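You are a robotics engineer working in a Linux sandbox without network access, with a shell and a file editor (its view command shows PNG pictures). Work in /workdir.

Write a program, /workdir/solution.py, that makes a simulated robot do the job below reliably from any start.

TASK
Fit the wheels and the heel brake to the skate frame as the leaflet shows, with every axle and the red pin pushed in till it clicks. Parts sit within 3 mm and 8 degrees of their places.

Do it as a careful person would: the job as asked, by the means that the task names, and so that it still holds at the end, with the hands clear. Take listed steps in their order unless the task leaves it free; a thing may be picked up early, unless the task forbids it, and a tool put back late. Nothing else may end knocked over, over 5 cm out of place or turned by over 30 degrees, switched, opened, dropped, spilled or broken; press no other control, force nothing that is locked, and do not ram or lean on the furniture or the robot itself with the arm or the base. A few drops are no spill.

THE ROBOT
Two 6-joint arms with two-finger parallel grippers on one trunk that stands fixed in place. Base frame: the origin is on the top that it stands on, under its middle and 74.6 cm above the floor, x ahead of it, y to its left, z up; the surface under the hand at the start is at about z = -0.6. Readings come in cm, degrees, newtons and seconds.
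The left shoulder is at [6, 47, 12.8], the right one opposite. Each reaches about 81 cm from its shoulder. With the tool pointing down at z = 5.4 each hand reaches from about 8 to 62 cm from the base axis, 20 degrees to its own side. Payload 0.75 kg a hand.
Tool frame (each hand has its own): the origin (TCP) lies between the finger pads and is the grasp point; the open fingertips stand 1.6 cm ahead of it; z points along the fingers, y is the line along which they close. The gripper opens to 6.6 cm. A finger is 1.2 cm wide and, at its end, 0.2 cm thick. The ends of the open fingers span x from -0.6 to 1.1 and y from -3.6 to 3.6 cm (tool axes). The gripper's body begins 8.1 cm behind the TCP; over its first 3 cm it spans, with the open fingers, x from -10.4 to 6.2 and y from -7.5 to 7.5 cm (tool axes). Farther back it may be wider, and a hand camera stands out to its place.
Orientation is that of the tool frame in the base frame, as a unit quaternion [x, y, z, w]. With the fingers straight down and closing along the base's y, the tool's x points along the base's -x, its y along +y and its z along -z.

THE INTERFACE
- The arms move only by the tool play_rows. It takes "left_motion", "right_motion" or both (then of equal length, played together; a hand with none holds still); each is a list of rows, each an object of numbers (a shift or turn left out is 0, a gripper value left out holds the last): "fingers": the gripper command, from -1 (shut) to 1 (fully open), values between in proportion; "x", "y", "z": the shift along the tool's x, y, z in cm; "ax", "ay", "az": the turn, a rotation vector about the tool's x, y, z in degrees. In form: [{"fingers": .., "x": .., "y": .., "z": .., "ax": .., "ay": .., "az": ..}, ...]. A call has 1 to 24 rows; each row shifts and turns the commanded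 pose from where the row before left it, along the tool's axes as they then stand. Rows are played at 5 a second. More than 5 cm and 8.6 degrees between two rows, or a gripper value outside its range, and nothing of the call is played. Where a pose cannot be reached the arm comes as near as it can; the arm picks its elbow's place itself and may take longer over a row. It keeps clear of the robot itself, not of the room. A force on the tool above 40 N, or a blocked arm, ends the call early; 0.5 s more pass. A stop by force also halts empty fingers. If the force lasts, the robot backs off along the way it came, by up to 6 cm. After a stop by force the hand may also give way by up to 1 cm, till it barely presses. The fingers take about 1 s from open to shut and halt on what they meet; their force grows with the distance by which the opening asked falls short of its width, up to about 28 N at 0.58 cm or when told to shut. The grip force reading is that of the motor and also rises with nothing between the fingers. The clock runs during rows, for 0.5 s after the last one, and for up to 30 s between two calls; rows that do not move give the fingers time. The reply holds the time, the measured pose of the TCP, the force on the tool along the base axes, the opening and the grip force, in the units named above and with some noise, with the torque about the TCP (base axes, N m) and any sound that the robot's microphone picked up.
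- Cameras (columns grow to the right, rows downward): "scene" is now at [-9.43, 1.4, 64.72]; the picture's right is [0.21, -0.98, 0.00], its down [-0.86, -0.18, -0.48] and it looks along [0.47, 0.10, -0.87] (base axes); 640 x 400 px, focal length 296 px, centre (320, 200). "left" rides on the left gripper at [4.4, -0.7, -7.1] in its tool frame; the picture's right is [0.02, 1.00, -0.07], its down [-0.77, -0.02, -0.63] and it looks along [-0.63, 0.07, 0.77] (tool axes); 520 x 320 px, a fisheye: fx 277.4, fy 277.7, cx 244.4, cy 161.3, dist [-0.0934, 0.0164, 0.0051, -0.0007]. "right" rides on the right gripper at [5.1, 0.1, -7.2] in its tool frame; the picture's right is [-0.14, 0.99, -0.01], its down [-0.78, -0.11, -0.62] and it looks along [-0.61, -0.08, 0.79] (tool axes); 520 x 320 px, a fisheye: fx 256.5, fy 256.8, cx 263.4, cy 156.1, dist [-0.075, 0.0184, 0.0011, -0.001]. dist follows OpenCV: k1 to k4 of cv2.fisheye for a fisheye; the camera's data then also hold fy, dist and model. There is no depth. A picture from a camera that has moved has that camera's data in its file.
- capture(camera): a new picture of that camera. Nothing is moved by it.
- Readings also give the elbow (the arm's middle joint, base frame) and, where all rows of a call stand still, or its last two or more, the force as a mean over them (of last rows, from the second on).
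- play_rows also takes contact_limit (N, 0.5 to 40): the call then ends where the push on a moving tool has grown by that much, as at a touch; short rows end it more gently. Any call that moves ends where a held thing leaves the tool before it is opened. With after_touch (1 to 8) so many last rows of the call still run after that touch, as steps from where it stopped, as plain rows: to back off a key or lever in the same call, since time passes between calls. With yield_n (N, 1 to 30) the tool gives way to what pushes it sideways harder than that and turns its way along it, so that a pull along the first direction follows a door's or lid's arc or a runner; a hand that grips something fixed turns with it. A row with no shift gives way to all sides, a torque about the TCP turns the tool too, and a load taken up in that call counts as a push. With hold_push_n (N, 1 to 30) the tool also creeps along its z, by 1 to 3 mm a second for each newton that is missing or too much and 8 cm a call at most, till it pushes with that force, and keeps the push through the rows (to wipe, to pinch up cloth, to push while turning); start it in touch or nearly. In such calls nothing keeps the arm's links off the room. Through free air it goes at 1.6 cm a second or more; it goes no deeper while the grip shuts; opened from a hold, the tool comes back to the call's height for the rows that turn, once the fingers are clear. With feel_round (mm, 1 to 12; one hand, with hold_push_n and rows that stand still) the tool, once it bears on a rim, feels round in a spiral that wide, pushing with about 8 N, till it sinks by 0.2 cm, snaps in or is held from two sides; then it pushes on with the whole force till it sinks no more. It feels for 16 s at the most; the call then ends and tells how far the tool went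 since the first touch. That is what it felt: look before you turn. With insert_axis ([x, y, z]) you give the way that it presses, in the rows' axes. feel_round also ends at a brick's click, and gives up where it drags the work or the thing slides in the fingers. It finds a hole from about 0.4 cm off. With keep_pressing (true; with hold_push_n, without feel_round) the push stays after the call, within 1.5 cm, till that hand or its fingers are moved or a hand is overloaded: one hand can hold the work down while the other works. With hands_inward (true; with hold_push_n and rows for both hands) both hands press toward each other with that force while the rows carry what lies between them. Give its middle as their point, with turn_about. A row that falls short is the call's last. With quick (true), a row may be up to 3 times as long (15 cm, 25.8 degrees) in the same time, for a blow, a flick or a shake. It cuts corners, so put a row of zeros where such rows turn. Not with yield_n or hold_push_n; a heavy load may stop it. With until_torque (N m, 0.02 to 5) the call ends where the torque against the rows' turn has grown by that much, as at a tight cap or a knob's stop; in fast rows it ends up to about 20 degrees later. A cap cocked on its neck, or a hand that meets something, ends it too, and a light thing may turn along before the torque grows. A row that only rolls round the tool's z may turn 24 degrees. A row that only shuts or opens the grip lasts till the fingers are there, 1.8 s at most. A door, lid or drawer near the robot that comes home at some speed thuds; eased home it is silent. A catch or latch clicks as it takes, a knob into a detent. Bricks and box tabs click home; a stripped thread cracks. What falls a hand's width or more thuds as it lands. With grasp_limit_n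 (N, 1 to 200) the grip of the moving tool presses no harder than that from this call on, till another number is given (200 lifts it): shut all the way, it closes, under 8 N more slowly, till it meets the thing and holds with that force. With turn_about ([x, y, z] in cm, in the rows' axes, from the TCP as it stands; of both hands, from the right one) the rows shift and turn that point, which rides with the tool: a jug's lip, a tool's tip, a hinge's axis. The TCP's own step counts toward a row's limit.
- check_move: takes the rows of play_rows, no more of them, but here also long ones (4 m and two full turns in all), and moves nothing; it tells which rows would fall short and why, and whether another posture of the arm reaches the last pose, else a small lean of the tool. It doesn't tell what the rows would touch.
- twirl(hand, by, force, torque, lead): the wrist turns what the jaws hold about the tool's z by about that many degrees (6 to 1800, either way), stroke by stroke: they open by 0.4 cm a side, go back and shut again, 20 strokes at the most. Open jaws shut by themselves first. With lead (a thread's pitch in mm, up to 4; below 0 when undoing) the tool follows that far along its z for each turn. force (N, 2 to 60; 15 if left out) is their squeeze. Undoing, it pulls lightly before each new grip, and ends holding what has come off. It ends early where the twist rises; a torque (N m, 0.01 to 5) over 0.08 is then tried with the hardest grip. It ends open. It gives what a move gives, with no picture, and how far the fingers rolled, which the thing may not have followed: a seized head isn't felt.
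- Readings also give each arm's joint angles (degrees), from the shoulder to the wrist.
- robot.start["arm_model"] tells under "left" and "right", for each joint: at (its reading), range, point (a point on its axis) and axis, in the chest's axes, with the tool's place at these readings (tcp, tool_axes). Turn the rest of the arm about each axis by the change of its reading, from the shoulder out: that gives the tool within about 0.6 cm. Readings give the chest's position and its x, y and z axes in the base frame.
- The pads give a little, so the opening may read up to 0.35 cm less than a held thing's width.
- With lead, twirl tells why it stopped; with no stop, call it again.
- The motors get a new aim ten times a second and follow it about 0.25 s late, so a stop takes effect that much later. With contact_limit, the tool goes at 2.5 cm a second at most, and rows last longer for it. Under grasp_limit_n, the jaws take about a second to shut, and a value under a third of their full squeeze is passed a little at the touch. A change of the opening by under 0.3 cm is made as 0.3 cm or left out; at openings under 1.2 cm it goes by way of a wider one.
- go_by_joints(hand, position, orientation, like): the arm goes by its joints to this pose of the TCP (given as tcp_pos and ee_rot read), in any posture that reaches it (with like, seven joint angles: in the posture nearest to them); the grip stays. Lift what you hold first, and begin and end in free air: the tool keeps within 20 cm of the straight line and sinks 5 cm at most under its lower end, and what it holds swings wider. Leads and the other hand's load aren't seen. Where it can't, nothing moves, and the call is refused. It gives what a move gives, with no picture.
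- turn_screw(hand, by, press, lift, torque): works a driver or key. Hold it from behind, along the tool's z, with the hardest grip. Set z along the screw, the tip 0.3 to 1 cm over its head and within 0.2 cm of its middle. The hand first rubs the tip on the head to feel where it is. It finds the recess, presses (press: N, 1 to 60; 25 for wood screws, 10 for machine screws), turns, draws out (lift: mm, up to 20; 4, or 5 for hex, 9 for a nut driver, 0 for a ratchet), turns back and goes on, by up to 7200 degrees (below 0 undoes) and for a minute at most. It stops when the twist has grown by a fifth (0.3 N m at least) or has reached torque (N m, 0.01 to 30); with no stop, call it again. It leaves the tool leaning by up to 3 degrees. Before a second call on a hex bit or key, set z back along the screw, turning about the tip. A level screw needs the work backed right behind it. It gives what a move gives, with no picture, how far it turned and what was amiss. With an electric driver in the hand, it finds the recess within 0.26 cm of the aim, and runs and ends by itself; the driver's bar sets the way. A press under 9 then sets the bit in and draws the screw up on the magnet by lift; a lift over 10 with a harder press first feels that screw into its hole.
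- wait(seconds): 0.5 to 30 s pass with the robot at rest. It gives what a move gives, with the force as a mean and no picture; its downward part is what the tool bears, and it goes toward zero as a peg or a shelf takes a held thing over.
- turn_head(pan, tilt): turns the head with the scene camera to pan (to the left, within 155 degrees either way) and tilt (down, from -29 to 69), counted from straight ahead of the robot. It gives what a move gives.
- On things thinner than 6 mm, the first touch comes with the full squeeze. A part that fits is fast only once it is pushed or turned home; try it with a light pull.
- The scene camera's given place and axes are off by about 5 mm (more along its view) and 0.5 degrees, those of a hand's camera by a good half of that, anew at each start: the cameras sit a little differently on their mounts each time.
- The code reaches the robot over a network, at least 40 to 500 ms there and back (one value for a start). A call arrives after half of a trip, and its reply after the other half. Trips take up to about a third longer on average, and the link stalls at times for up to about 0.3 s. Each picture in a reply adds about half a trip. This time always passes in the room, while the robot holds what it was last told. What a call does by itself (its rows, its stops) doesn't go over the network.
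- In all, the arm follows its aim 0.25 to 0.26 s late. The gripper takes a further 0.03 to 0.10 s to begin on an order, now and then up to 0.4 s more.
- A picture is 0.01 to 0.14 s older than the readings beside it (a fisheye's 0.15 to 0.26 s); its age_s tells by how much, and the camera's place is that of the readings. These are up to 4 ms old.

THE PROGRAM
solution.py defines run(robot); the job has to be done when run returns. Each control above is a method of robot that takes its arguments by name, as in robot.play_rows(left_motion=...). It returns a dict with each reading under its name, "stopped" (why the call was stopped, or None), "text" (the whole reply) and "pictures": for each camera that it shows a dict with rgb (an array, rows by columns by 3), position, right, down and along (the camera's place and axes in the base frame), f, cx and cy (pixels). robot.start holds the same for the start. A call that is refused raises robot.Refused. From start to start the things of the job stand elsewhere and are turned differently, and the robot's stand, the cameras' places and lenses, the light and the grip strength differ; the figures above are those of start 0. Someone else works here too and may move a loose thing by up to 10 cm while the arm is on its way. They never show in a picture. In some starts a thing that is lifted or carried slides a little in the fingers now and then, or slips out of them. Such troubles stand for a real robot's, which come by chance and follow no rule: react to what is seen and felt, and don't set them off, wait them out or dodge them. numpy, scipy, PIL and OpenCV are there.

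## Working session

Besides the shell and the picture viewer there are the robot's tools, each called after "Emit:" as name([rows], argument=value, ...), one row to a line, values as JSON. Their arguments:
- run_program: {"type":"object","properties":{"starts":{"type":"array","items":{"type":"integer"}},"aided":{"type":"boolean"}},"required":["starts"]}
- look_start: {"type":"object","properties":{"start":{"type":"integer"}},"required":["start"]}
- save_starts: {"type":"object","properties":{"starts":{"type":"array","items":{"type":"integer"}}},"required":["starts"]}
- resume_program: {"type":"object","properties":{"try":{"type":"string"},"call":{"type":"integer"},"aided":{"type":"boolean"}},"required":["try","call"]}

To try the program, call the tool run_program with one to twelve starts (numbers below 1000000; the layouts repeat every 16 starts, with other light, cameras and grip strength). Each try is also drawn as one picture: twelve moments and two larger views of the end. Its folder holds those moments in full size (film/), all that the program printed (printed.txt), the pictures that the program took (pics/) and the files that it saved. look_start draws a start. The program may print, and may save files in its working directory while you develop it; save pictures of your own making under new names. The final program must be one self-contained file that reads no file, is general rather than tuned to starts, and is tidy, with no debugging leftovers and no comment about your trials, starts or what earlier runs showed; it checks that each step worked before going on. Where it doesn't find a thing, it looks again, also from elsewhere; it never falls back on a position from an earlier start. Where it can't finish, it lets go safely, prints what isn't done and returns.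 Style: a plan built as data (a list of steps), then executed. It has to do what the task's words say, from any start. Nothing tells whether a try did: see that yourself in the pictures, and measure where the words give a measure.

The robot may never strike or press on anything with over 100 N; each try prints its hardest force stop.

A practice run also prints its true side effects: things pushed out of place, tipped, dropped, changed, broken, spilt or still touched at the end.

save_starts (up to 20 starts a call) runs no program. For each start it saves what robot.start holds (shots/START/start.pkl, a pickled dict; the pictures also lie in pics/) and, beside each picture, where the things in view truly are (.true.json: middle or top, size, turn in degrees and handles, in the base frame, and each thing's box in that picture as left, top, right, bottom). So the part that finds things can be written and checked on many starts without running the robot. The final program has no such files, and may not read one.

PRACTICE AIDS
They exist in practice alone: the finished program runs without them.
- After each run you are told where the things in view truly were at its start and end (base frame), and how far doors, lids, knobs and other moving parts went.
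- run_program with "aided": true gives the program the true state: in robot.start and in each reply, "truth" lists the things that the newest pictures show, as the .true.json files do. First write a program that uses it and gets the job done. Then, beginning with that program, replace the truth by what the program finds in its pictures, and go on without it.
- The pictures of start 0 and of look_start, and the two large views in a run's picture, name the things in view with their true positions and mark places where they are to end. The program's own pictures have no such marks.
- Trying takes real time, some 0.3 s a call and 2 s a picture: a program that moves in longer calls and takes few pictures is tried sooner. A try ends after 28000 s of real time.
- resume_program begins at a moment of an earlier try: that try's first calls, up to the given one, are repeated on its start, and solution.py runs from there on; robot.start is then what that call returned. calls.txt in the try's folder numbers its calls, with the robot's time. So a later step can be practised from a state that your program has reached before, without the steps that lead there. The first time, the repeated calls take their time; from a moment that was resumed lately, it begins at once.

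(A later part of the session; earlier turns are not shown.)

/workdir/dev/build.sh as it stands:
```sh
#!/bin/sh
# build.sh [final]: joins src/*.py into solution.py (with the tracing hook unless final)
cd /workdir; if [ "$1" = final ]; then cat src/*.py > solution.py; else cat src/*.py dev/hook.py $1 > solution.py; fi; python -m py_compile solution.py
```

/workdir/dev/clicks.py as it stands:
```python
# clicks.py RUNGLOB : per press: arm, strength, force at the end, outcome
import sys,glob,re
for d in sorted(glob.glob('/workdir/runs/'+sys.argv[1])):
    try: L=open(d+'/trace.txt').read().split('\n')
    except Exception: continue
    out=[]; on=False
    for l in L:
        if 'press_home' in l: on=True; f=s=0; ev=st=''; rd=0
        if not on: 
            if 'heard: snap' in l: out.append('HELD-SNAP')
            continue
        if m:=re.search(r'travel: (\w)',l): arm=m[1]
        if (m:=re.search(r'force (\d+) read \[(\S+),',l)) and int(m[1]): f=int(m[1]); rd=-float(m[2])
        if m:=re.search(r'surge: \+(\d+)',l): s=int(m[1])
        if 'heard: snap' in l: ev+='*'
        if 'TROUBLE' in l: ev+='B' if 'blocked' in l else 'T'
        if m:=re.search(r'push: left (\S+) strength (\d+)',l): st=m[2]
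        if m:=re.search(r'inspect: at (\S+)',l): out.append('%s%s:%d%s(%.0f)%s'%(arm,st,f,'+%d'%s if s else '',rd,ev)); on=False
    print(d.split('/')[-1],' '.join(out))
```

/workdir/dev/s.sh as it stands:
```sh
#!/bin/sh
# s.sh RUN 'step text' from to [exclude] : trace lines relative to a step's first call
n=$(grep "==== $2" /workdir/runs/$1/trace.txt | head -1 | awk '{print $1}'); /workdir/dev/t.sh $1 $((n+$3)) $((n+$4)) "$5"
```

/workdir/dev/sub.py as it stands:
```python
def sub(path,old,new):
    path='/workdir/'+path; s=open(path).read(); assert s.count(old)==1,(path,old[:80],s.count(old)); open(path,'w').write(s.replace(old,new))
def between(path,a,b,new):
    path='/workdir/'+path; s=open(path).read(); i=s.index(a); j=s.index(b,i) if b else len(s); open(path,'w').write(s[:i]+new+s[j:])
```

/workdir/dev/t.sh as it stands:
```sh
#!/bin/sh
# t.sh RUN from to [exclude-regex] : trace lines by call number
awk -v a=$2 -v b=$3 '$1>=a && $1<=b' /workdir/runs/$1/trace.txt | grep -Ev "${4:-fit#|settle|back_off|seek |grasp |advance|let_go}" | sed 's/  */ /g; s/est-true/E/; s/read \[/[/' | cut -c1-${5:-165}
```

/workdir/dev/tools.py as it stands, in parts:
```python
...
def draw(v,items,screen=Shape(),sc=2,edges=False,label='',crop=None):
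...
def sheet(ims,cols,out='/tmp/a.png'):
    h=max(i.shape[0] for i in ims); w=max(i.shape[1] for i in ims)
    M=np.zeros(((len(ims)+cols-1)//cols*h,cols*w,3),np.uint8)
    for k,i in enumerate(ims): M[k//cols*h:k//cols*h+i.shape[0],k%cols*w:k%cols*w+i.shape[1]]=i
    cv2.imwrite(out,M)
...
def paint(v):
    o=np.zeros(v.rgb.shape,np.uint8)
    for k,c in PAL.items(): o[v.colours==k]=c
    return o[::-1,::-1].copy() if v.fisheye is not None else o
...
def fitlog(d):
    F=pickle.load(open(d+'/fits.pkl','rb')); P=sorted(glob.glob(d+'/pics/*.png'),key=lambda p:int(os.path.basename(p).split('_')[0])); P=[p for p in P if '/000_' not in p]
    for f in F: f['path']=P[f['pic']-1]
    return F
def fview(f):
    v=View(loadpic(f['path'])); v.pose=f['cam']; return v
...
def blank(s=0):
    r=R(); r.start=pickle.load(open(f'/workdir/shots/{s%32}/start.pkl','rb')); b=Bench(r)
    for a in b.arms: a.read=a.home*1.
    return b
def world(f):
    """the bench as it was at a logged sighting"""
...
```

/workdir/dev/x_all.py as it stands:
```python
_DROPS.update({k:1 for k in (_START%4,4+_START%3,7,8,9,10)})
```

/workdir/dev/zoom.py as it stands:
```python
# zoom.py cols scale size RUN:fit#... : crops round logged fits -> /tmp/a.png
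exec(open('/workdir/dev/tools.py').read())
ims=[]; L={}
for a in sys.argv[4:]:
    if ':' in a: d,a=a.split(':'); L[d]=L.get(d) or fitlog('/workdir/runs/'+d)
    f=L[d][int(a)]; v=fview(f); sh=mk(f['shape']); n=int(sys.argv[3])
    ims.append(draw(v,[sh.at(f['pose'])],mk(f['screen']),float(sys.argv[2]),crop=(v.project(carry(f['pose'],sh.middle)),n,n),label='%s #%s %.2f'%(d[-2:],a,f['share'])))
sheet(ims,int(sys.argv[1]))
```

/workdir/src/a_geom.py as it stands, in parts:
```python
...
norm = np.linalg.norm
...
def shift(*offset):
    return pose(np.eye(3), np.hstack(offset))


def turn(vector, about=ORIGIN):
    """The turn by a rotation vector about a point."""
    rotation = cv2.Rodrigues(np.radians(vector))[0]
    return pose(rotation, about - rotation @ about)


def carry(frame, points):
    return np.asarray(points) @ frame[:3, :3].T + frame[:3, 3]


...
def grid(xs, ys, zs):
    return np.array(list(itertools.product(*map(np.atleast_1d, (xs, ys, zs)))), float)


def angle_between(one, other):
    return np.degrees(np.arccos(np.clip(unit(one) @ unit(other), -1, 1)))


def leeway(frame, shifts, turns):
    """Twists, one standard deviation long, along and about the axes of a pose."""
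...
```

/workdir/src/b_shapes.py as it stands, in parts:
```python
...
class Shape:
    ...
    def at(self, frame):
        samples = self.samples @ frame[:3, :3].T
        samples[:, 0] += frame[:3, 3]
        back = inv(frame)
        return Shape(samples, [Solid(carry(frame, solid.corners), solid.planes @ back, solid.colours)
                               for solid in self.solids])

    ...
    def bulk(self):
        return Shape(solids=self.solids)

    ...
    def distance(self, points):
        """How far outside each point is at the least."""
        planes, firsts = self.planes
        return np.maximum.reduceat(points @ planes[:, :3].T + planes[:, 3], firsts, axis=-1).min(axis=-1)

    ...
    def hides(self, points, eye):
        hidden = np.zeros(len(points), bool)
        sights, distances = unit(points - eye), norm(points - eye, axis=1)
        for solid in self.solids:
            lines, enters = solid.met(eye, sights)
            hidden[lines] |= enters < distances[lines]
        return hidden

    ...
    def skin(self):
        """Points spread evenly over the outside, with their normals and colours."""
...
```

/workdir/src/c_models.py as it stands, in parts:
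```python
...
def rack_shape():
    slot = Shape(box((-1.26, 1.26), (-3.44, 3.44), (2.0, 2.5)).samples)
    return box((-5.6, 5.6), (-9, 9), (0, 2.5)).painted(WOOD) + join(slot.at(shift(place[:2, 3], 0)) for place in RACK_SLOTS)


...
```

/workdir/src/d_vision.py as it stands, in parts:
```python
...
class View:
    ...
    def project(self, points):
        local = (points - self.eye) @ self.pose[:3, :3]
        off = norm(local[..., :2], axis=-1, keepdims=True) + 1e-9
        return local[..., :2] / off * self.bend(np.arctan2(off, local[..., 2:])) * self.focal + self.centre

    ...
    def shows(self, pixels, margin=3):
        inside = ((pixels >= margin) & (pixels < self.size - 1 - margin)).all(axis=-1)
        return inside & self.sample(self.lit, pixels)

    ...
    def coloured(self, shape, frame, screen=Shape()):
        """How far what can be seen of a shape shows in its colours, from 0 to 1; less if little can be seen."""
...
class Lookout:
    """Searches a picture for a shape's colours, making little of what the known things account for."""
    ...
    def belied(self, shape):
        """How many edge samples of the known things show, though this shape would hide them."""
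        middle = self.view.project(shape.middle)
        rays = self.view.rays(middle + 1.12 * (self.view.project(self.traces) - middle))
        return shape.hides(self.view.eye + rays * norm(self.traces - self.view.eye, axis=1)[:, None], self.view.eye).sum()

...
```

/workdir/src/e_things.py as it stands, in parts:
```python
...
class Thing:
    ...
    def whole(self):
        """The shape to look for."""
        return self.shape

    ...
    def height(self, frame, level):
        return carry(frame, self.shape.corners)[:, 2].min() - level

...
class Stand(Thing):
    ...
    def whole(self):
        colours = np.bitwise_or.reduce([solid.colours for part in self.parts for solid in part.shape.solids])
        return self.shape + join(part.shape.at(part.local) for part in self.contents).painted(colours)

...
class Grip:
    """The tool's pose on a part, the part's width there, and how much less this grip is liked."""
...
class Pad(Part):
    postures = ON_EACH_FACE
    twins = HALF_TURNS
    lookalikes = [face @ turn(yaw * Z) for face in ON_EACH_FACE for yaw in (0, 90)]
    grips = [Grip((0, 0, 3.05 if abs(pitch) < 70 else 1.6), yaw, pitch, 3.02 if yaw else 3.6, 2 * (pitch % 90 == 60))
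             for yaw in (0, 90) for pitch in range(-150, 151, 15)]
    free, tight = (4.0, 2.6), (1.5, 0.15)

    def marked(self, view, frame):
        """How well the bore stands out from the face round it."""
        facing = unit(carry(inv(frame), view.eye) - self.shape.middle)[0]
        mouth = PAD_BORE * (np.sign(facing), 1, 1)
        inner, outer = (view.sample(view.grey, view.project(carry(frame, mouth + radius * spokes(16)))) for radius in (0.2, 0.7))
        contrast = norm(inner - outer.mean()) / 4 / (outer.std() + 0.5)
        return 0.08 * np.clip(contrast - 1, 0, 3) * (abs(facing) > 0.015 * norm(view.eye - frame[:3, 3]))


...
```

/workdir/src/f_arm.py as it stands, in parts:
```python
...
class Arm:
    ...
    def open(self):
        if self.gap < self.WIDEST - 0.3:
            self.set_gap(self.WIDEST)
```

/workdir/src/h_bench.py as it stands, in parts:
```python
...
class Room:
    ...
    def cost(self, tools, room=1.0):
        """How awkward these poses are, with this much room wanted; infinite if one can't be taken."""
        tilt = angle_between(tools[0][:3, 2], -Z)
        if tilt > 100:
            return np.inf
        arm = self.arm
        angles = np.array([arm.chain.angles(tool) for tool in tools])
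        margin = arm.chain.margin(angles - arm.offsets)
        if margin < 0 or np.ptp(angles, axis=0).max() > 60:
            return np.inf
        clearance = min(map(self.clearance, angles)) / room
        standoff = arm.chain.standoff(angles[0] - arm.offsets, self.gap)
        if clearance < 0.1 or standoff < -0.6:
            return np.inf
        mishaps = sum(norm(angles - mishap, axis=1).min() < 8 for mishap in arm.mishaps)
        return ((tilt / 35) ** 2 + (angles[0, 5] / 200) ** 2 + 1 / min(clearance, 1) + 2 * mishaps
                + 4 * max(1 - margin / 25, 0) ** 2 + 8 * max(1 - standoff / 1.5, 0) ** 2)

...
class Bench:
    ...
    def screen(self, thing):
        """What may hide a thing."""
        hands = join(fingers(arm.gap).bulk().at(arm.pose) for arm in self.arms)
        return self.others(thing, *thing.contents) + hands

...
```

```bash
cd /workdir && python - <<'E'
exec(open('dev/sub.py').read())
sub('src/e_things.py',"""    free, tight = (4.0, 2.6)""","""    grips += [Grip((0, 0, 1.9), yaw, pitch, 3.8, 1, turn(90 * X)) for yaw in (0, 180) for pitch in range(0, 180, 30)]
    free, tight = (4.0, 2.6)""")
between('src/h_bench.py','        tilt = angle_between(tools[0][:3, 2], -Z)','        mishaps = sum(','''        arm, tilt = self.arm, angle_between(tools[0][:3, 2], -Z)
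        if tilt > 100:
            return np.inf
        angles, margin, clearance = np.zeros((len(tools), 6)), np.inf, np.inf
        for posture, tool in zip(angles, tools):
            posture[:] = arm.chain.angles(tool)
            margin = min(margin, arm.chain.margin(posture - arm.offsets))
            clearance = min(clearance, self.clearance(posture) / room) if margin > 0 else 0
            if clearance < 0.1:
                return np.inf
        standoff = arm.chain.standoff(angles[0] - arm.offsets, self.gap)
        if standoff < -0.6 or np.ptp(angles, axis=0).max() > 60:
            return np.inf
''')
E
(python dev/relays.py 9 12 0 > /tmp/r9.txt &  python dev/relays.py 4 6 0 > /tmp/r4.txt; python dev/relays.py 10 6 0 > /tmp/r10.txt; python dev/relays.py 1 3 1 > /tmp/r1.txt; wait); tail -6 /tmp/r9.txt; cat /tmp/r4.txt /tmp/r10.txt /tmp/r1.txt; python dev/plans.py 0 1 2 3 4 5 6 7 > /tmp/p1 & python dev/plans.py 8 9 10 11 12 13 14 15 > /tmp/p2; wait; cat /tmp/p1 /tmp/p2
```

```text
L3 [40. 0.] posture 5 gap 0.4: r w3.8 c45>[ 29 -10 2][0 1 0] 8s; r w3.0 c7>[32 3 6][0 0 1] 0s;
L12 [ 45. -31.] posture 3 gap 6.6: r w3.6 c8>[ 37 -20 5][0 0 1] 0s;
L9 [ 53. -20.] posture 3 gap 4.1: r w3.6 c9>[ 40 -21 6][0 0 1] 0s;
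L1 [ 38. -13.] posture 2 gap 1.0: r w3.6 c47>[44 1 1][-1 0 0] 8s; l w3.6 c8>[32 -9 5][0 0 1] 0s;
L15 [40. -9.] posture 0 gap 3.6: r w3.0 c3>[31 -6 5][0 0 1] 0s;
L15 [ 40. -25.] posture 1 gap 7.7: r w3.0 c10>[31 -6 5][0 0 1] 0s;
L13 [29. -1.] posture 0 gap 1.0: l w1.6 c6>[37 21 6][0 0 1] 0s;
L10 [ 12. -24.] posture 0 gap 6.2: r w1.6 c8>[27 12 6][0 0 1] 0s;
L1 [ 28. -14.] posture 0 gap 2.3: r w1.6 c10>[35 21 6][0 0 1] 0s;
L13 [28. 11.] posture 0 gap 5.2: l w1.6 c7>[37 21 6][0 0 1] 0s;
L15 [24. 8.] posture 0 gap 2.9: l w1.6 c6>[35 24 6][0 0 1] 0s;
L1 [17. -5.] posture 0 gap 6.9: r w1.6 c10>[35 21 6][0 0 1] 0s;
L13 [ 33. -20.] posture 0 gap 1.0: r w1.3 c54>[14 -8 0][0 0 1] 5s; r w1.3 c8>[34 -9 6][0 0 1] 0s;
L10 [ 34. -29.] posture 0 gap 5.1: r w1.3 c12>[ 32 -17 6][0 0 1] 0s;
L10 [ 30. -27.] posture 0 gap 0.5: NONE 16s
L0 [ 31. -17.] posture 0 gap 2.6: r w1.3 c8>[29 -9 7][0 0 1] 0s;
L14 [ 17. -19.] posture 0 gap 1.7: r w1.3 c8>[ 23 -10 7][0 0 1] 0s;
L12 [ 43. -28.] posture 0 gap 4.8: r w1.3 c8>[ 35 -20 6][0 0 1] 0s;
L7 [41. 8.] posture 0 gap 0.2: l w1.2 c48>[52 32 5][0 0 1] 17s; l w2.4 c2>[33 8 6][0 0 1] 0s;
L8 [25. 1.] posture 0 gap 0.3: l w1.2 c48>[41 32 4][0 0 1] 18s; l w2.4 c3>[33 -1 6][0 0 1] 0s;
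L7 [42. 8.] posture 0 gap 1.1: l w1.2 c48>[52 32 5][0 0 1] 16s; l w2.4 c2>[33 8 6][0 0 1] 0s;
0 l1/2 l1/1 l1/1 l1/1 l4/3 r4/3 r4/3 r1/1 r4/3 r1/2 r4/3
1 l1/2 l1/1 l1/1 l1/1 r4/6 r4/4 r4/3 r1/1 r4/3 r1/2 r11/6
2 l1/3 l1/2 l1/1 l1/1 l3/4 [route -0.1 2s] r4/3 r3/4 r1/1 r3/3 r1/2 r4/3
3 l1/1 l1/1 l2/1 l2/1 l4/3 r4/7 r4/4 r1/1 r4/3 r3/2 r4/3
4 l1/2 l1/2 l1/1 l1/1 r4/3 r4/3 r3/4 r1/1 r3/3 r1/2 r4/3
5 l1/2 l1/1 l1/1 l1/1 r4/7 r4/4 r4/3 r1/1 r4/3 r1/2 r4/3
6 l1/1 l1/1 l3/1 l1/1 r4/9 r4/5 r4/3 r1/1 r4/3 r1/2 r4/3
7 l1/2 l1/1 l1/1 l1/1 l4/3 l5/3 r4/3 r1/1 r4/3 r1/2 r4/3
8 l1/3 l1/2 l1/1 l1/1 r4/4 r5/3 r5/3 r1/1 r3/3 r1/2 r4/6
9 l1/6 l1/4 l1/2 l1/1 r5/3 r3/4 r3/4 r2/1 r3/3 r1/2 r4/3
10 l1/4 l1/2 l1/1 l1/1 r4/3 r4/3 r5/3 r1/1 r3/3 r1/2 r7/3
11 l1/1 l1/1 l1/1 l10/1 l4/4 r4/5 r5/3 r1/1 r3/3 r3/3 r4/3
12 l1/4 l1/2 l1/2 l1/1 r4/3 r3/4 r2/7 r1/1 r4/3 r1/2 r12/6
13 l1/2 l1/1 l1/1 l1/1 r4/7 r4/4 r5/3 r1/1 r3/3 r1/2 r4/3
14 l1/2 l1/1 l1/1 l1/1 r4/5 r4/4 r5/3 r1/1 r4/3 r1/2 r6/3
15 l1/2 l1/1 l1/1 l1/1 r5/8 r5/5 r3/4 r1/1 r3/3 r1/2 r4/3
```

```bash
cd /workdir && dev/build.sh dev/x_all.py
```

```text
(no output)
```

Emit:
run_program(starts=[1,6,10,13], aided=true)

```text
start 1: the program ran to its end; ended at 575 s after 200 calls; force stops 0; side effects: none; picture: runs/027_start1/film.png
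truly, at the start (base frame, cm): white wheel middle [34.8, 31.4, 3.3], turned 58.0 degrees; orange wheel middle [29.0, 35.0, 3.6], turned 58.0 degrees; orange wheel middle [39.7, 39.2, 3.6], turned -122.0 degrees; white wheel middle [33.9, 42.8, 3.3], turned 58.0 degrees; brake holder middle [36.0, -21.9, 1.0], turned -100.0 degrees; brake pad middle [47.1, -17.1, 1.1], turned -69.0 degrees; gold axle middle [24.4, -21.0, 1.2], turned -118.0 degrees; gold axle middle [22.5, -24.6, 1.2], turned -118.0 degrees; gold axle middle [20.6, -28.1, 1.2], turned -118.0 degrees; black axle middle [19.0, -31.8, 1.2], turned -118.0 degrees; red pin middle [17.2, -35.3, 1.1], turned -118.0 degrees; skate leaflet middle [60.2, 7.9, 12.4], turned -81.0 degrees; axle rest middle [20.4, -28.0, 0.2], turned -118.0 degrees; wheel rack middle [34.4, 37.1, 0.5], turned -122.0 degrees
truly, at the end (base frame, cm): white wheel middle [34.8, 31.4, 3.3], turned 58.0 degrees; orange wheel middle [29.0, 35.0, 3.6], turned 58.0 degrees; orange wheel middle [40.0, 39.1, 3.5], turned 13.0 degrees; white wheel middle [34.1, -3.4, 5.8], turned -99.0 degrees; brake holder middle [36.0, -21.9, 1.0], turned -100.0 degrees; brake pad middle [47.1, -17.1, 1.1], turned -69.0 degrees; gold axle middle [24.4, -21.0, 1.2], turned -118.0 degrees; gold axle middle [22.5, -24.6, 1.2], turned -118.0 degrees; gold axle middle [20.6, -28.1, 1.2], turned -118.0 degrees; black axle middle [19.0, -31.8, 1.2], turned -118.0 degrees; red pin middle [17.2, -35.3, 1.1], turned -118.0 degrees; wheel rack middle [34.4, 37.1, 0.5], turned -122.0 degrees; axle rest middle [20.4, -28.0, 0.2], turned -118.0 degrees
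Done: white wheel into place 4
orange wheel into place 3: forced drop; trying again
Stopped: can't find the orange wheel. Not done: orange wheel into place 3; orange wheel into place 2; white wheel into place 1; gold axle through wheel 1; gold axle through wheel 2; gold axle through wheel 3; brake holder onto the heel; black axle through the holder and wheel 4; brake pad into the holder; red pin through the holder and the pad

start 6: the program ran to its end; ended at 1796 s after 804 calls; force stops 0; side effects: none; picture: runs/027_start6/film.png
truly, at the start (base frame, cm): white wheel middle [26.9, 46.1, 4.1], turned 74.0 degrees; orange wheel middle [20.3, 47.9, 4.3], turned 74.0 degrees; orange wheel middle [29.3, 54.9, 4.3], turned 74.0 degrees; white wheel middle [22.8, 56.8, 4.1], turned 74.0 degrees; brake holder middle [38.5, -11.3, 1.8], turned -66.0 degrees; brake pad middle [31.1, -7.3, 1.8], turned -88.0 degrees; gold axle middle [23.8, -14.1, 1.9], turned -87.0 degrees; gold axle middle [24.0, -18.1, 1.9], turned -87.0 degrees; gold axle middle [24.2, -22.1, 1.9], turned -87.0 degrees; black axle middle [24.8, -26.1, 1.9], turned -87.0 degrees; red pin middle [25.0, -30.1, 1.8], turned -87.0 degrees; skate leaflet middle [55.9, 7.7, 13.2], turned -81.0 degrees; axle rest middle [24.0, -22.1, 1.0], turned -87.0 degrees; wheel rack middle [24.9, 51.5, 1.2], turned -106.0 degrees
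truly, at the end (base frame, cm): white wheel middle [25.5, 29.1, 6.5], turned -88.0 degrees; orange wheel middle [25.8, 21.3, 6.5], turned -88.0 degrees; orange wheel middle [26.2, 13.5, 6.5], turned -87.0 degrees; white wheel middle [26.5, 5.8, 6.5], turned -87.0 degrees; brake holder middle [26.6, 1.9, 6.4], turned -87.0 degrees; brake pad middle [26.8, -0.8, 8.0], turned -87.0 degrees; gold axle middle [24.8, 29.1, 6.5], turned 92.0 degrees; gold axle middle [25.4, 13.5, 6.5], turned -88.0 degrees; gold axle middle [25.1, 21.3, 6.5], turned -88.0 degrees; black axle middle [25.7, 5.7, 6.5], turned 92.0 degrees; red pin middle [26.1, -0.9, 7.2], turned 92.0 degrees; wheel rack middle [25.4, 51.5, 1.2], turned -107.0 degrees; axle rest middle [24.0, -22.6, 1.0], turned -88.0 degrees
Done: white wheel into place 4
Done: orange wheel into place 3
orange wheel into place 2: forced drop; trying again
Done: orange wheel into place 2
Done: white wheel into place 1
gold axle through wheel 1: forced drop; trying again
Done: gold axle through wheel 1
gold axle through wheel 2: the right arm fell short; trying again
Done: gold axle through wheel 2
Done: gold axle through wheel 3
brake holder onto the heel: forced drop; trying again
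Done: brake holder onto the heel
black axle through the holder and wheel 4: forced drop; trying again
black axle through the holder and wheel 4: no hand can take the black axle to its place; trying again
Done: black axle through the holder and wheel 4
brake pad into the holder: forced drop; trying again
Done: brake pad into the holder
red pin through the holder and the pad: forced drop; trying again
Done: red pin through the holder and the pad

start 10: the program ran to its end; ended at 3057 s after 1073 calls; force stops 0; side effects: none; picture: runs/027_start10/film.png
truly, at the start (base frame, cm): white wheel middle [32.9, 31.2, 3.4], turned 115.0 degrees; orange wheel middle [26.8, 28.3, 3.6], turned 115.0 degrees; orange wheel middle [29.1, 39.5, 3.6], turned 115.0 degrees; white wheel middle [22.9, 36.8, 3.4], turned 115.0 degrees; brake holder middle [39.0, -24.6, 1.0], turned -60.0 degrees; brake pad middle [52.1, -29.2, 1.1], turned -92.0 degrees; gold axle middle [23.5, -22.6, 1.2], turned -85.0 degrees; gold axle middle [23.8, -26.5, 1.2], turned -85.0 degrees; gold axle middle [24.2, -30.5, 1.2], turned -85.0 degrees; black axle middle [24.8, -34.5, 1.2], turned -85.0 degrees; red pin middle [25.2, -38.5, 1.1], turned -85.0 degrees; axle rest middle [23.9, -30.6, 0.2], turned -85.0 degrees; wheel rack middle [27.9, 34.0, 0.5], turned -65.0 degrees; skate leaflet middle [62.9, 3.1, 12.4], turned -65.0 degrees
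truly, at the end (base frame, cm): white wheel middle [29.0, 12.6, 5.8], turned 101.0 degrees; orange wheel middle [31.8, -2.8, 5.8], turned 100.0 degrees; orange wheel middle [30.4, 4.9, 5.8], turned -79.0 degrees; white wheel middle [33.2, -10.4, 5.8], turned 101.0 degrees; brake holder middle [33.9, -14.3, 5.6], turned -80.0 degrees; brake pad middle [52.1, -29.2, 1.1], turned -92.0 degrees; gold axle middle [28.3, 12.5, 5.8], turned -79.0 degrees; gold axle middle [29.7, 4.8, 5.8], turned -80.0 degrees; gold axle middle [31.1, -2.9, 5.8], turned -79.0 degrees; black axle middle [27.5, -33.6, 1.1], turned -70.0 degrees; red pin middle [25.1, -38.8, 1.1], turned -86.0 degrees; axle rest middle [23.9, -30.9, 0.2], turned -86.0 degrees; wheel rack middle [27.8, 34.0, 0.5], turned -65.0 degrees
Done: white wheel into place 4
Done: orange wheel into place 3
orange wheel into place 2: forced drop; trying again
Done: orange wheel into place 2
Done: white wheel into place 1
Done: gold axle through wheel 1
gold axle through wheel 2: forced drop; trying again
gold axle through wheel 2: the gold axle hasn't clicked; trying again
gold axle through wheel 2: the gold axle hasn't clicked; trying again
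gold axle through wheel 2: the gold axle hasn't clicked; trying again
gold axle through wheel 2: the left arm fell short; trying again
Done: gold axle through wheel 2
Done: gold axle through wheel 3
brake holder onto the heel: forced drop; trying again
brake holder onto the heel: stopped in row 7 (right hand): the held thing left the tool; the commanded pose is now the measured one; trying again
Done: brake holder onto the heel
black axle through the holder and wheel 4: forced drop; trying again
black axle through the holder and wheel 4: no hand can take the black axle to its place; trying again
black axle through the holder and wheel 4: no hand can take the black axle to its place; trying again
black axle through the holder and wheel 4: no hand can take the black axle to its place; trying again
Stopped: can't find the black axle. Not done: black axle through the holder and wheel 4; brake pad into the holder; red pin through the holder and the pad

start 13: the program ran to its end; ended at 1633 s after 733 calls; force stops 0; side effects: none; picture: runs/027_start13/film.png
truly, at the start (base frame, cm): white wheel middle [29.6, 25.3, 3.2], turned 71.0 degrees; orange wheel middle [23.1, 27.4, 3.4], turned 71.0 degrees; orange wheel middle [32.6, 33.9, 3.4], turned 71.0 degrees; white wheel middle [26.2, 36.2, 3.2], turned 71.0 degrees; brake holder middle [39.5, -20.9, 0.9], turned -90.0 degrees; brake pad middle [46.8, -27.6, 0.9], turned -104.0 degrees; gold axle middle [22.0, -10.3, 1.0], turned -69.0 degrees; gold axle middle [23.4, -14.0, 1.0], turned -69.0 degrees; gold axle middle [26.6, -21.4, 1.0], turned -69.0 degrees; black axle middle [24.8, -17.8, 1.0], turned -69.0 degrees; red pin middle [28.0, -25.1, 0.9], turned -69.0 degrees; axle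 rest middle [24.6, -17.9, 0.1], turned -69.0 degrees; skate leaflet middle [55.1, -0.9, 12.3], turned -95.0 degrees; wheel rack middle [27.9, 30.8, 0.3], turned -109.0 degrees
truly, at the end (base frame, cm): white wheel middle [35.9, -2.3, 5.6], turned 86.0 degrees; orange wheel middle [36.5, 5.5, 5.6], turned 86.0 degrees; orange wheel middle [37.1, 13.3, 5.6], turned 86.0 degrees; white wheel middle [37.7, 21.1, 5.6], turned 86.0 degrees; brake holder middle [35.6, -6.1, 5.5], turned -94.0 degrees; brake pad middle [35.5, -8.9, 7.1], turned 86.0 degrees; gold axle middle [37.0, 21.1, 5.6], turned -94.0 degrees; gold axle middle [36.4, 13.3, 5.6], turned 86.0 degrees; gold axle middle [35.8, 5.6, 5.6], turned -94.0 degrees; black axle middle [35.2, -2.2, 5.6], turned -94.0 degrees; red pin middle [34.8, -8.8, 6.3], turned 87.0 degrees; wheel rack middle [27.7, 30.8, 0.3], turned -109.0 degrees; axle rest middle [24.7, -18.2, 0.1], turned -70.0 degrees
Done: white wheel into place 4
orange wheel into place 3: forced drop; trying again
Done: orange wheel into place 3
Done: orange wheel into place 2
Done: white wheel into place 1
Done: gold axle through wheel 1
gold axle through wheel 2: forced drop; trying again
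Done: gold axle through wheel 2
Done: gold axle through wheel 3
brake holder onto the heel: forced drop; trying again
Done: brake holder onto the heel
black axle through the holder and wheel 4: forced drop; trying again
Done: black axle through the holder and wheel 4
brake pad into the holder: forced drop; trying again
Done: brake pad into the holder
red pin through the holder and the pad: forced drop; trying again
red pin through the holder and the pad: the right arm fell short; trying again
red pin through the holder and the pad: the right arm fell short; trying again
red pin through the holder and the pad: the right arm fell short; trying again
red pin through the holder and the pad: no hand can take the red pin to its place; trying again
Done: red pin through the holder and the pad
```

```bash
cd /workdir; dev/s.sh 027_start1 'orange wheel into place 3' 10 50 'settle|back_off|fit#|feel|slide|locate|check|advance|grasp|seek|let_go' | head -30; cat dev/resight.py dev/show.py
```

```text
 70 set_gap: 0.00 -> 2.36 (33 N)
 70 draw_out []
 72 FORCED DROP row 9 of 41
 73 !! heard: thud
 74 set_gap: 0.00 -> 0.00 (24 N)
 74 TROUBLE forced drop
 77 travel: left q [-25 24 80 0 85 0] at [40.7 30.7 13.7]
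 79 sightings: #60 orange wheel 1.75 0.92 at 49.69 36.34 0.81 up 1.00 -0.00 -0.00 E -0.15 0.22 0.11 yaw -44.9 tilt 0/0
 80 travel: left q [-13 31 53 0 102 1] at [48.3 37.4 22.7]
 81 sightings: #61 orange wheel 1.71 at 49.73 36.42 0.80 up 1.00 -0.00 0.00 E -0.12 0.31 0.11 yaw 23.0 tilt 0/0
 81 choose: cost 48 left [49.7 36.4 0.8] tilt pick 40 place 53 width 1.2 to [39.4 39.5 3.9] up [-0. -0. 1.]
 83 travel: left q [ 6 44 65 -36 90 -59] at [50.9 39.9 9.3]
 93 set_gap: 0.00 -> 1.12 (33 N)
 95 set_down []
 97 travel: left q [ 15 3 136 -80 47 101] at [37.3 40.9 8.8]
 103 travel: left q [-12 2 104 0 72 0] at [36. 41.1 15. ]
 105 sightings: #69 orange wheel 1.69 at 39.90 39.31 3.57 up 0.12 -0.05 0.99 E -0.13 0.19 0.07 yaw 45.1 tilt 83/83
 106 travel: left q [ 4 -15 104 -10 79 31] at [32.4 45.2 24. ]
 107 sightings: #70 orange wheel 1.44 at 40.09 39.26 3.38 up -0.13 -0.85 -0.51 E 0.07 0.17 -0.12 yaw 45.3 tilt 83/98
# resight.py RUNGLOB [name] : runs the logged sightings again
exec(open('/workdir/dev/tools.py').read())
for d in sorted(glob.glob('/workdir/runs/'+sys.argv[1])):
    for k,f in enumerate(fitlog(d)):
        if f['who'].startswith('sight') and any(a in f['who'] or a==str(k) for a in sys.argv[2:]):
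            b,t=world(f); t0=time.time(); S=b.sightings(t,fview(f)); print(d[-6:],k,f['path'][-9:-4],'%.1fs'%(time.time()-t0),*['%.2f@%s'%(s,carry(p,t.shape.middle).round(1)) for s,p in S],S[0][1][2,:3] if S else '')
# show.py RUN cols scale fit-numbers... : overlays of logged fits -> /tmp/a.png
exec(open('/workdir/dev/tools.py').read())
d=glob.glob('/workdir/runs/'+sys.argv[1])[0]; F=pickle.load(open(d+'/fits.pkl','rb')); ims=[]
if os.path.exists('/tmp/a.png'): os.remove('/tmp/a.png')
P=sorted(glob.glob(d+'/pics/*.png'),key=lambda p:int(os.path.basename(p).split('_')[0])); P=[p for p in P if '/000_' not in p]
for k in map(int,sys.argv[4:]):
    f=F[k]; v=View(loadpic(P[f['pic']-1])); v.pose=f['cam']
    ims.append(draw(v,[mk(f['shape']).at(f['pose'])],mk(f['screen']),float(sys.argv[3]),label='#%d %s %s %.2f'%(k,f['pic'],f['who'],f['share'])))
sheet(ims,int(sys.argv[2]))
```

```bash
cd /workdir && dev/t.sh 027_start1 93 112 'settle|back_off' | head -30;  python dev/zoom.py 3 1.7 260 027_start1:66 68 69 70 71 72
```

```text
 93 set_gap: 0.00 -> 1.12 (33 N)
 94 slide: miss -0.25 0.04 -0.57 force 0 [1.28, -0.09, -4.94]
 95 fit#65 <genexpr> share 0.88 seen 107 mix 0.6 
 95 fit#66 <genexpr> share 0.89 seen 107 mix 0.3 
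 95 check: at 9.07 33.77 -1.66 -91.67 -51.19 -89.63 | hand 0.17 0.00 -0.20 -0.15 -0.51 -0.15 gap 1.12 E -0.20 0.36 0.12 yaw 27.2 tilt 2/1
 95 set_down []
 97 travel: left q [ 15 3 136 -80 47 101] at [37.3 40.9 8.8]
 98 fit#67 <genexpr> share 0.87 seen 106 mix 0.4 
 98 fit#68 <genexpr> share 0.87 seen 106 mix 0.2 
 98 check: at -1.30 35.01 2.20 -0.40 -0.30 156.49 | hand 0.18 0.01 -0.19 -0.14 -0.82 -0.14 gap 1.12 E -0.31 0.42 -0.02 yaw 29.1 tilt 91/91
 100 slide: miss -0.05 -0.18 -0.00 force 1 [0.78, 1.93, 2.83]
 100 let_go []
 102 slide: miss 0.09 -0.15 0.14 force 0 [4.89, -0.08, -3.32]
 102 seek []
 103 travel: left q [-12 2 104 0 72 0] at [36. 41.1 15. ]
 105 sightings: #69 orange wheel 1.69 at 39.90 39.31 3.57 up 0.12 -0.05 0.99 E -0.13 0.19 0.07 yaw 45.1 tilt 83/83
 106 travel: left q [ 4 -15 104 -10 79 31] at [32.4 45.2 24. ]
 107 sightings: #70 orange wheel 1.44 at 40.09 39.26 3.38 up -0.13 -0.85 -0.51 E 0.07 0.17 -0.12 yaw 45.3 tilt 83/98
 108 travel: left q [ 12 -18 102 0 95 1] at [26. 51.5 25.1]
 110 fit#71 overview share 0.67 seen 340 mix 1.4 
 110 sightings: #72 orange wheel 1.21 at 39.29 38.61 4.21 up -0.09 0.01 1.00 E -0.63 -0.59 0.72 yaw 42.8 tilt 83/95
 112 fit#73 overview share 0.68 seen 372 mix 1.4 
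 112 sightings: #74 orange wheel 1.27 at 39.79 39.11 3.70 up 0.11 0.00 0.99 E -0.20 -0.03 0.21 yaw 45.5 tilt 83/83
```

View /tmp/a.png

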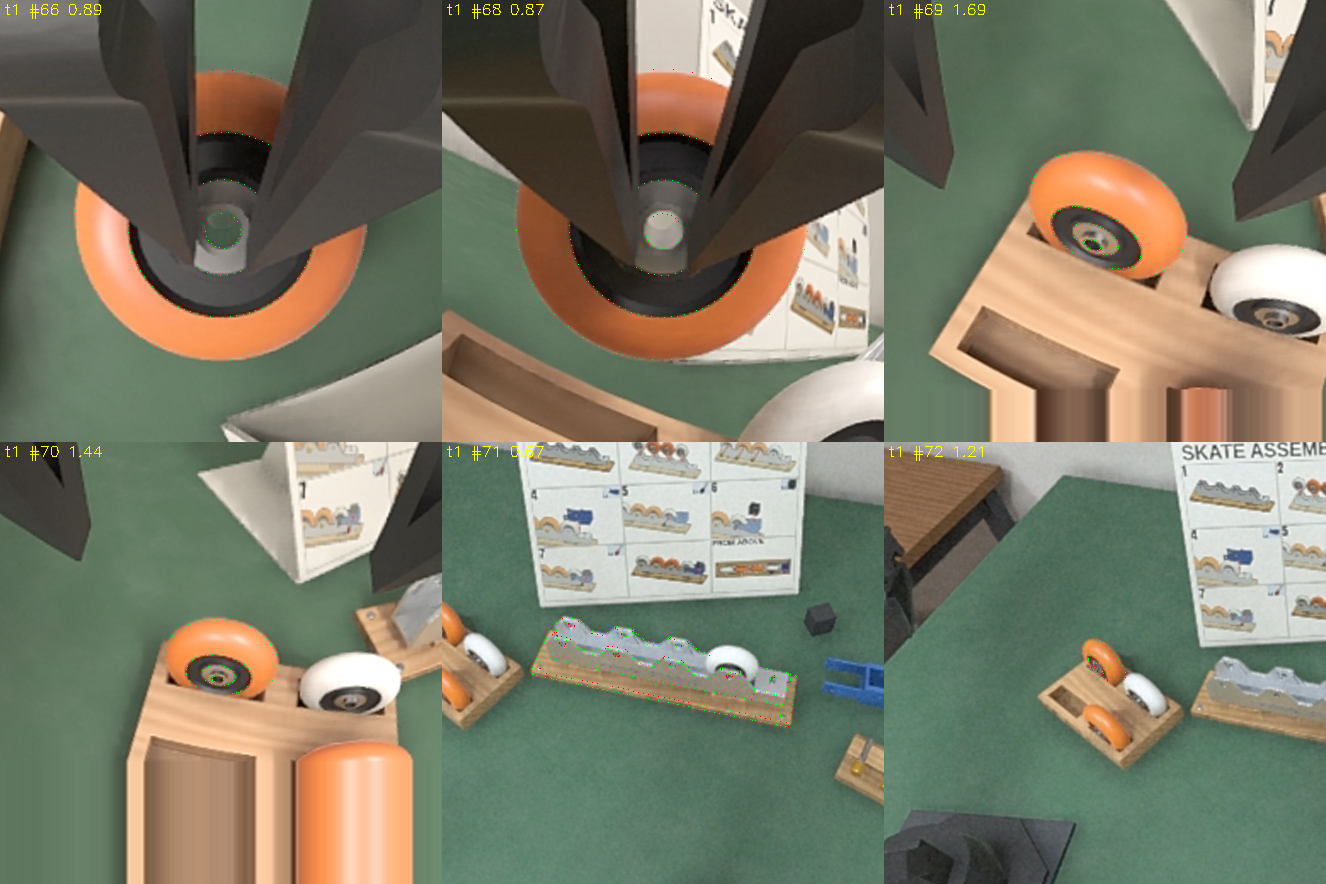

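```bash
cd /workdir && cat > dev/why.py <<'E'
# why.py RUN fit#... : score parts of logged sightings, with colour pictures -> /tmp/a.png
exec(open('/workdir/dev/tools.py').read())
L=fitlog('/workdir/runs/'+sys.argv[1]); ims=[]
for k in map(int,sys.argv[2:]):
    f=L[k]; b,t=world(f); v=fview(f); scr=b.screen(t); sh=t.whole(); P=f['pose']
    T=[x for x in f['truth'] if x['name']==t.name]; c=carry(P,sh.middle) if f['share'] or not T else np.array(T[0]['centre'])
    if f['share']:
        fit=v.fit(sh,P,leeway(shift(c),.05,.5),scr); lo=Lookout(v,scr,b.level)
        print(k,'score %.2f merit %.2f col %.2f belied %.2f height %.2f gap %.2f'%(f['share'],fit.merit,v.coloured(sh,P,scr),lo.belied(sh.bulk().at(P))/max(fit.seen,1),t.height(P,b.level),scr.distance(carry(P,sh.skin[0])).min()),c,[x['centre'] for x in T])
    a=draw(v,[sh.at(P)],scr,2,crop=(v.project(c),160,160),label='#%d'%k); v.rgb=(paint(v)[::-1,::-1] if v.fisheye is not None else paint(v))[...,::-1].astype(np.float32)
    ims.append(np.vstack([a,draw(v,[],scr,2,crop=(v.project(c),160,160))]))
sheet(ims,len(ims))
E
python dev/why.py 027_start1 69 70; dev/s.sh 027_start10 'black axle' 5 400 'settle|back_off|fit#|feel|slide|locate|check|advance|grasp|seek|let_go|travel' | head -40
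```

```text
69 score 1.69 merit 0.97 col 0.74 belied 0.02 height 0.50 gap -1.19 [39.9  39.31  3.57] [[29.0, 35.0, 3.6], [40.0, 39.1, 3.5]]
70 score 1.44 merit 0.95 col 0.62 belied 0.13 height 0.32 gap -1.24 [40.09 39.26  3.38] [[29.0, 35.0, 3.6], [40.0, 39.1, 3.5]]
 585 set_gap: 0.00 -> 1.47 (27 N)
 587 FORCED DROP row 3 of 33
 589 set_gap: 0.00 -> 0.00 (21 N)
 589 TROUBLE forced drop
 594 sightings: #309 black axle []
 597 sightings: #311 black axle 1.23 1.11 1.06 at 39.34 71.27 0.63 up 0.29 0.70 -0.65 E 32.76 100.13 -0.22 yaw -33.3 tilt 57/73
 599 sightings: #312 black axle 1.52 1.02 at 66.49 68.84 0.17 up -0.09 -0.00 1.00 E 57.60 94.91 -1.48 yaw 78.9 tilt 57/95
 601 sightings: #313 black axle 1.21 at 67.74 69.44 0.19 up -0.09 -0.00 1.00 E 59.02 95.26 -1.47 yaw 75.7 tilt 57/95
 603 sightings: #314 black axle []
 605 sightings: #315 black axle 1.35 1.10 at 17.08 38.05 0.20 up -0.09 0.00 1.00 E 3.51 73.93 -1.04 yaw 70.8 tilt 57/95
 607 sightings: #316 black axle []
 610 sightings: #318 black axle 1.41 1.34 1.25 at 74.92 29.90 0.14 up -0.09 -0.00 1.00 E 58.48 55.08 -1.54 yaw 81.3 tilt 57/95
 612 sightings: #319 black axle []
 614 sightings: #320 black axle 1.05 at 71.15 16.28 9.99 up 0.97 -0.16 0.18 E 52.31 41.18 10.07 yaw 84.6 tilt 57/14
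 617 sightings: #321 black axle []
 620 sightings: #323 black axle 1.40 1.32 1.12 at 58.87 -3.95 3.48 up -0.75 -0.55 -0.35 E 35.52 23.83 0.88 yaw -43.8 tilt 57/139
 622 sightings: #324 black axle []
 626 sightings: #325 black axle []
 628 sightings: #326 black axle []
 631 sightings: #327 black axle 1.24 at 6.21 -1.65 0.13 up -0.09 -0.00 1.00 E -16.12 34.31 -0.97 yaw 32.4 tilt 57/95
 633 sightings: #328 black axle 1.45 1.33 at 8.21 37.76 0.17 up -0.09 -0.00 1.00 E -7.09 74.21 -0.98 yaw -26.9 tilt 57/95
 636 sightings: #329 black axle 1.36 at 65.55 22.25 0.21 up -0.09 -0.00 1.00 E 47.36 49.25 -1.39 yaw -81.3 tilt 57/95
 638 sightings: #330 black axle 1.62 1.24 at 73.43 36.91 0.19 up -0.09 0.00 1.00 E 58.43 59.00 -1.49 yaw 83.4 tilt 57/95
 640 sightings: #331 black axle []
 643 sightings: #332 black axle []
 646 sightings: #333 black axle 1.54 1.02 at 30.12 70.99 0.18 up -0.09 -0.00 1.00 E 20.66 102.66 -1.17 yaw -24.6 tilt 57/95
 648 sightings: #334 black axle []
 651 sightings: #335 black axle []
 653 sightings: #336 black axle []
 655 sightings: #337 black axle 1.13 at 15.46 36.51 0.10 up -0.09 -0.00 1.00 E -0.27 71.32 -1.10 yaw -16.1 tilt 57/95
 657 sightings: #338 black axle []
 660 sightings: #339 black axle []
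 663 sightings: #340 black axle []
 665 sightings: #341 black axle []
 667 sightings: #342 black axle 1.62 1.43 at -8.08 11.92 0.19 up -0.09 0.00 1.00 E -27.42 50.14 -0.81 yaw 41.8 tilt 57/95
 671 sightings: #343 black axle 1.16 at -8.51 8.04 10.61 up 0.54 -0.41 0.74 E -28.35 48.69 10.64 yaw -58.3 tilt 57/57
 673 sightings: #344 black axle 1.30 0.96 at 5.71 13.30 12.98 up 0.84 -0.54 -0.05 E -13.22 49.69 13.38 yaw 22.9 tilt 57/33
 676 sightings: #345 black axle 1.41 0.93 at 77.76 24.10 0.18 up -0.09 0.00 1.00 E 60.61 48.80 -1.52 yaw 66.3 tilt 57/95
 679 sightings: #346 black axle 1.42 1.13 at 76.56 23.24 0.20 up -0.09 -0.00 1.00 E 58.78 48.23 -1.49 yaw 83.8 tilt 57/95
 679 TROUBLE no hand can take the black axle to its place
```

```bash
cd /workdir && python dev/why.py 027_start10 309 330 342 346; cp /tmp/a.png /tmp/b.png; dev/s.sh 027_start6 'black axle' 5 200 'settle|back_off|fit#|feel|slide|locate|check|advance|grasp|seek|let_go|travel' | head -22 | cut -c1-140
```

```text
330 score 1.62 merit 0.54 col 0.96 belied 0.00 height -0.01 gap 22.86 [73.81 35.33  0.04] [[27.5, -33.6, 1.1]]
342 score 1.62 merit 0.49 col 1.00 belied 0.00 height -0.00 gap 24.12 [-8.85 10.49  0.05] [[27.5, -33.6, 1.1]]
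346 score 1.42 merit 0.38 col 0.93 belied 0.00 height 0.01 gap 17.25 [76.18 24.82  0.05] [[27.5, -33.6, 1.1]]
 486 set_gap: 0.00 -> 1.46 (26 N)
 488 FORCED DROP row 7 of 45
 490 set_gap: 0.00 -> 0.00 (20 N)
 490 TROUBLE forced drop
 495 sightings: #278 black axle 1.50 at 18.38 -23.95 0.69 up -0.09 0.00 1.00 E 0.59 0.58 -0.76 yaw 4.9 tilt 101/95
 497 sightings: #279 black axle 1.54 1.48 1.42 at 5.42 0.71 0.68 up -0.09 0.00 1.00 E -13.42 27.71 -0.79 yaw -50.9 tilt 101/95
 501 sightings: #280 black axle 1.39 at 5.76 -21.99 10.93 up 0.32 -0.08 -0.94 E -14.73 4.38 10.23 yaw -13.6 tilt 101/71
 505 sightings: #281 black axle 1.51 at 18.04 -23.71 0.69 up -0.09 0.00 1.00 E 0.29 0.94 -0.76 yaw 8.4 tilt 101/95
 508 sightings: #283 black axle 1.38 1.19 at 15.79 -37.27 0.72 up -0.09 -0.00 1.00 E -3.95 -13.82 -0.63 yaw -64.0 tilt 101/95
 510 sightings: #284 black axle 0.99 at 15.41 -37.89 14.64 up -0.81 0.33 -0.48 E -4.28 -11.82 12.10 yaw -81.4 tilt 101/144
 512 sightings: #285 black axle 1.17 at 11.55 -33.93 12.03 up -0.98 -0.12 0.18 E -8.35 -8.95 9.24 yaw 77.3 tilt 101/167
 515 sightings: #286 black axle 1.75 1.06 at 21.28 -25.44 3.36 up -0.69 -0.55 0.47 E 0.97 0.17 0.94 yaw -21.7 tilt 101/133
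 517 sightings: #287 black axle 1.47 1.21 1.02 at -4.36 9.17 0.68 up -0.09 -0.00 1.00 E -23.88 35.37 -0.76 yaw 8.2 tilt 101/95
 521 sightings: #288 black axle 1.52 1.27 at 7.36 -38.62 0.69 up -0.09 0.00 1.00 E -11.00 -13.30 -0.62 yaw 15.8 tilt 101/95
 525 sightings: #290 black axle 1.64 1.29 1.15 at 18.09 -24.02 0.68 up -0.09 0.00 1.00 E 0.23 0.33 -0.76 yaw -2.3 tilt 101/95
 527 sightings: #291 black axle []
 529 sightings: #292 black axle []
 532 sightings: #294 black axle 1.22 1.15 at 14.59 -36.13 0.68 up -0.09 0.00 1.00 E -6.90 -10.82 -0.67 yaw 12.6 tilt 101/95
 534 sightings: #295 black axle 1.47 1.18 at -11.67 -2.66 0.69 up -0.09 0.00 1.00 E -30.72 25.05 -0.65 yaw -47.9 tilt 101/95
 538 sightings: #296 black axle 1.16 at -13.74 -1.65 12.64 up -0.62 0.76 0.20 E -30.83 25.10 10.43 yaw 37.8 tilt 101/128
 542 sightings: #297 black axle []
 544 sightings: #298 black axle 1.52 at 14.98 -35.61 0.69 up -0.09 -0.00 1.00 E -3.32 -10.95 -0.68 yaw 4.1 tilt 101/95
```

View /tmp/b.png

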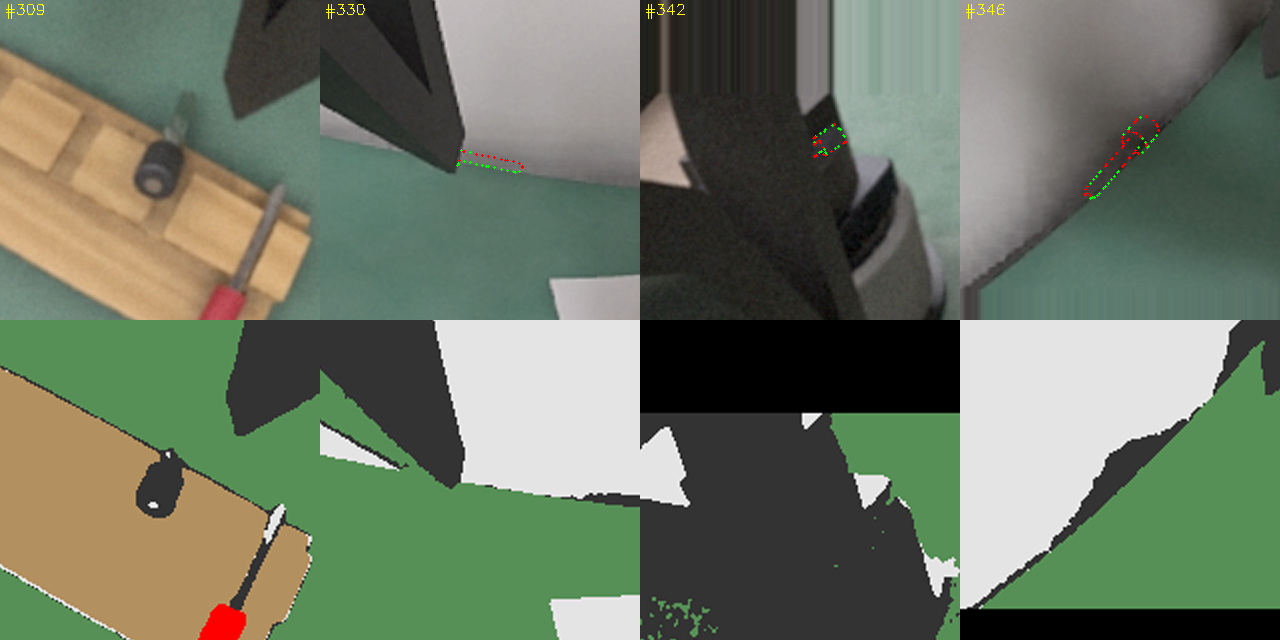

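```bash
cd /workdir && cat > dev/cases.py <<'E'
# cases.py : collects logged sightings of loose parts -> dev/cases.pkl
exec(open('/workdir/dev/tools.py').read()); import re,collections
C=[]
for d in sorted(glob.glob('/workdir/runs/0*')):
    if not os.path.exists(d+'/fits.pkl') or d<'/workdir/runs/018': continue
    L=fitlog(d); S=[(k,f) for k,f in enumerate(L) if f['who'].startswith('sight') and 'world' in f and f['truth']]
    off=[carry(f['pose'],rack_shape().middle)-[t for t in f['truth'] if t['name']=='wheel rack'][0]['centre'] for k,f in S if 'rack' in f['who'] and 'scene' not in f['path'] and f['share']>1.4]
    if not off: continue
    last={}
    for k,f in S:
        name=f['who'][6:]
        if f['index']<4 or f['world'][0][0] is None: continue
        T=[t for t in f['truth'] if t['name']==name]; W=f['world']; b=B if 'B' in globals() else blank(); B=b
        others=[carry(p,t.shape.middle) for i,(t,(p,_)) in enumerate(zip(b.things,W)) if p is not None and t.name==name and i!=f['index']]
        T=[t for t in T if all(norm(o-off[0]-t['centre'])>1.5 for o in others)]
        c=np.array(T[0]['centre'])+off[0] if T else None; vis=0
        if T:
            v=fview(f); bb,t=world(f); pts=c+grid((-1,0,1),(-1,0,1),.5); vis=(v.shows(v.project(pts),12)&~bb.screen(t).hides(pts,v.eye)).mean()
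        C.append(dict(f,run=d.split('/')[-1],k=k,name=name,true=c,T=T[0] if T else None,vis=vis,dist=norm(c-f['cam'][:3,3]) if T else 0))
pickle.dump(C,open('/workdir/dev/cases.pkl','wb'))
for key,n in sorted(collections.Counter((c['name'],c['fallen'],'scene' in c['path'],bool(c['vis']>.8)) for c in C).items()): print(key,n)
E
python dev/cases.py | tr '\n' ' '
```

```text
('black axle', True, False, False) 159 ('black axle', True, False, True) 46 ('black axle', True, True, True) 19 ('brake holder', False, False, False) 2 ('brake holder', False, False, True) 42 ('brake holder', False, True, False) 1 ('brake holder', False, True, True) 31 ('brake holder', True, False, False) 1 ('brake holder', True, False, True) 65 ('brake pad', False, False, True) 48 ('brake pad', False, True, True) 33 ('brake pad', True, False, True) 10 ('gold axle', False, False, True) 4 ('gold axle', True, False, False) 69 ('gold axle', True, False, True) 53 ('gold axle', True, True, True) 12 ('orange wheel', True, False, False) 40 ('orange wheel', True, False, True) 35 ('orange wheel', True, True, False) 1 ('orange wheel', True, True, True) 11 ('red pin', False, False, True) 2 ('red pin', True, False, False) 1 ('red pin', True, False, True) 6 ('red pin', True, True, True) 1 ('white wheel', True, False, False) 8 ('white wheel', True, False, True) 45 ('white wheel', True, True, False) 1 ('white wheel', True, True, True) 5 
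```

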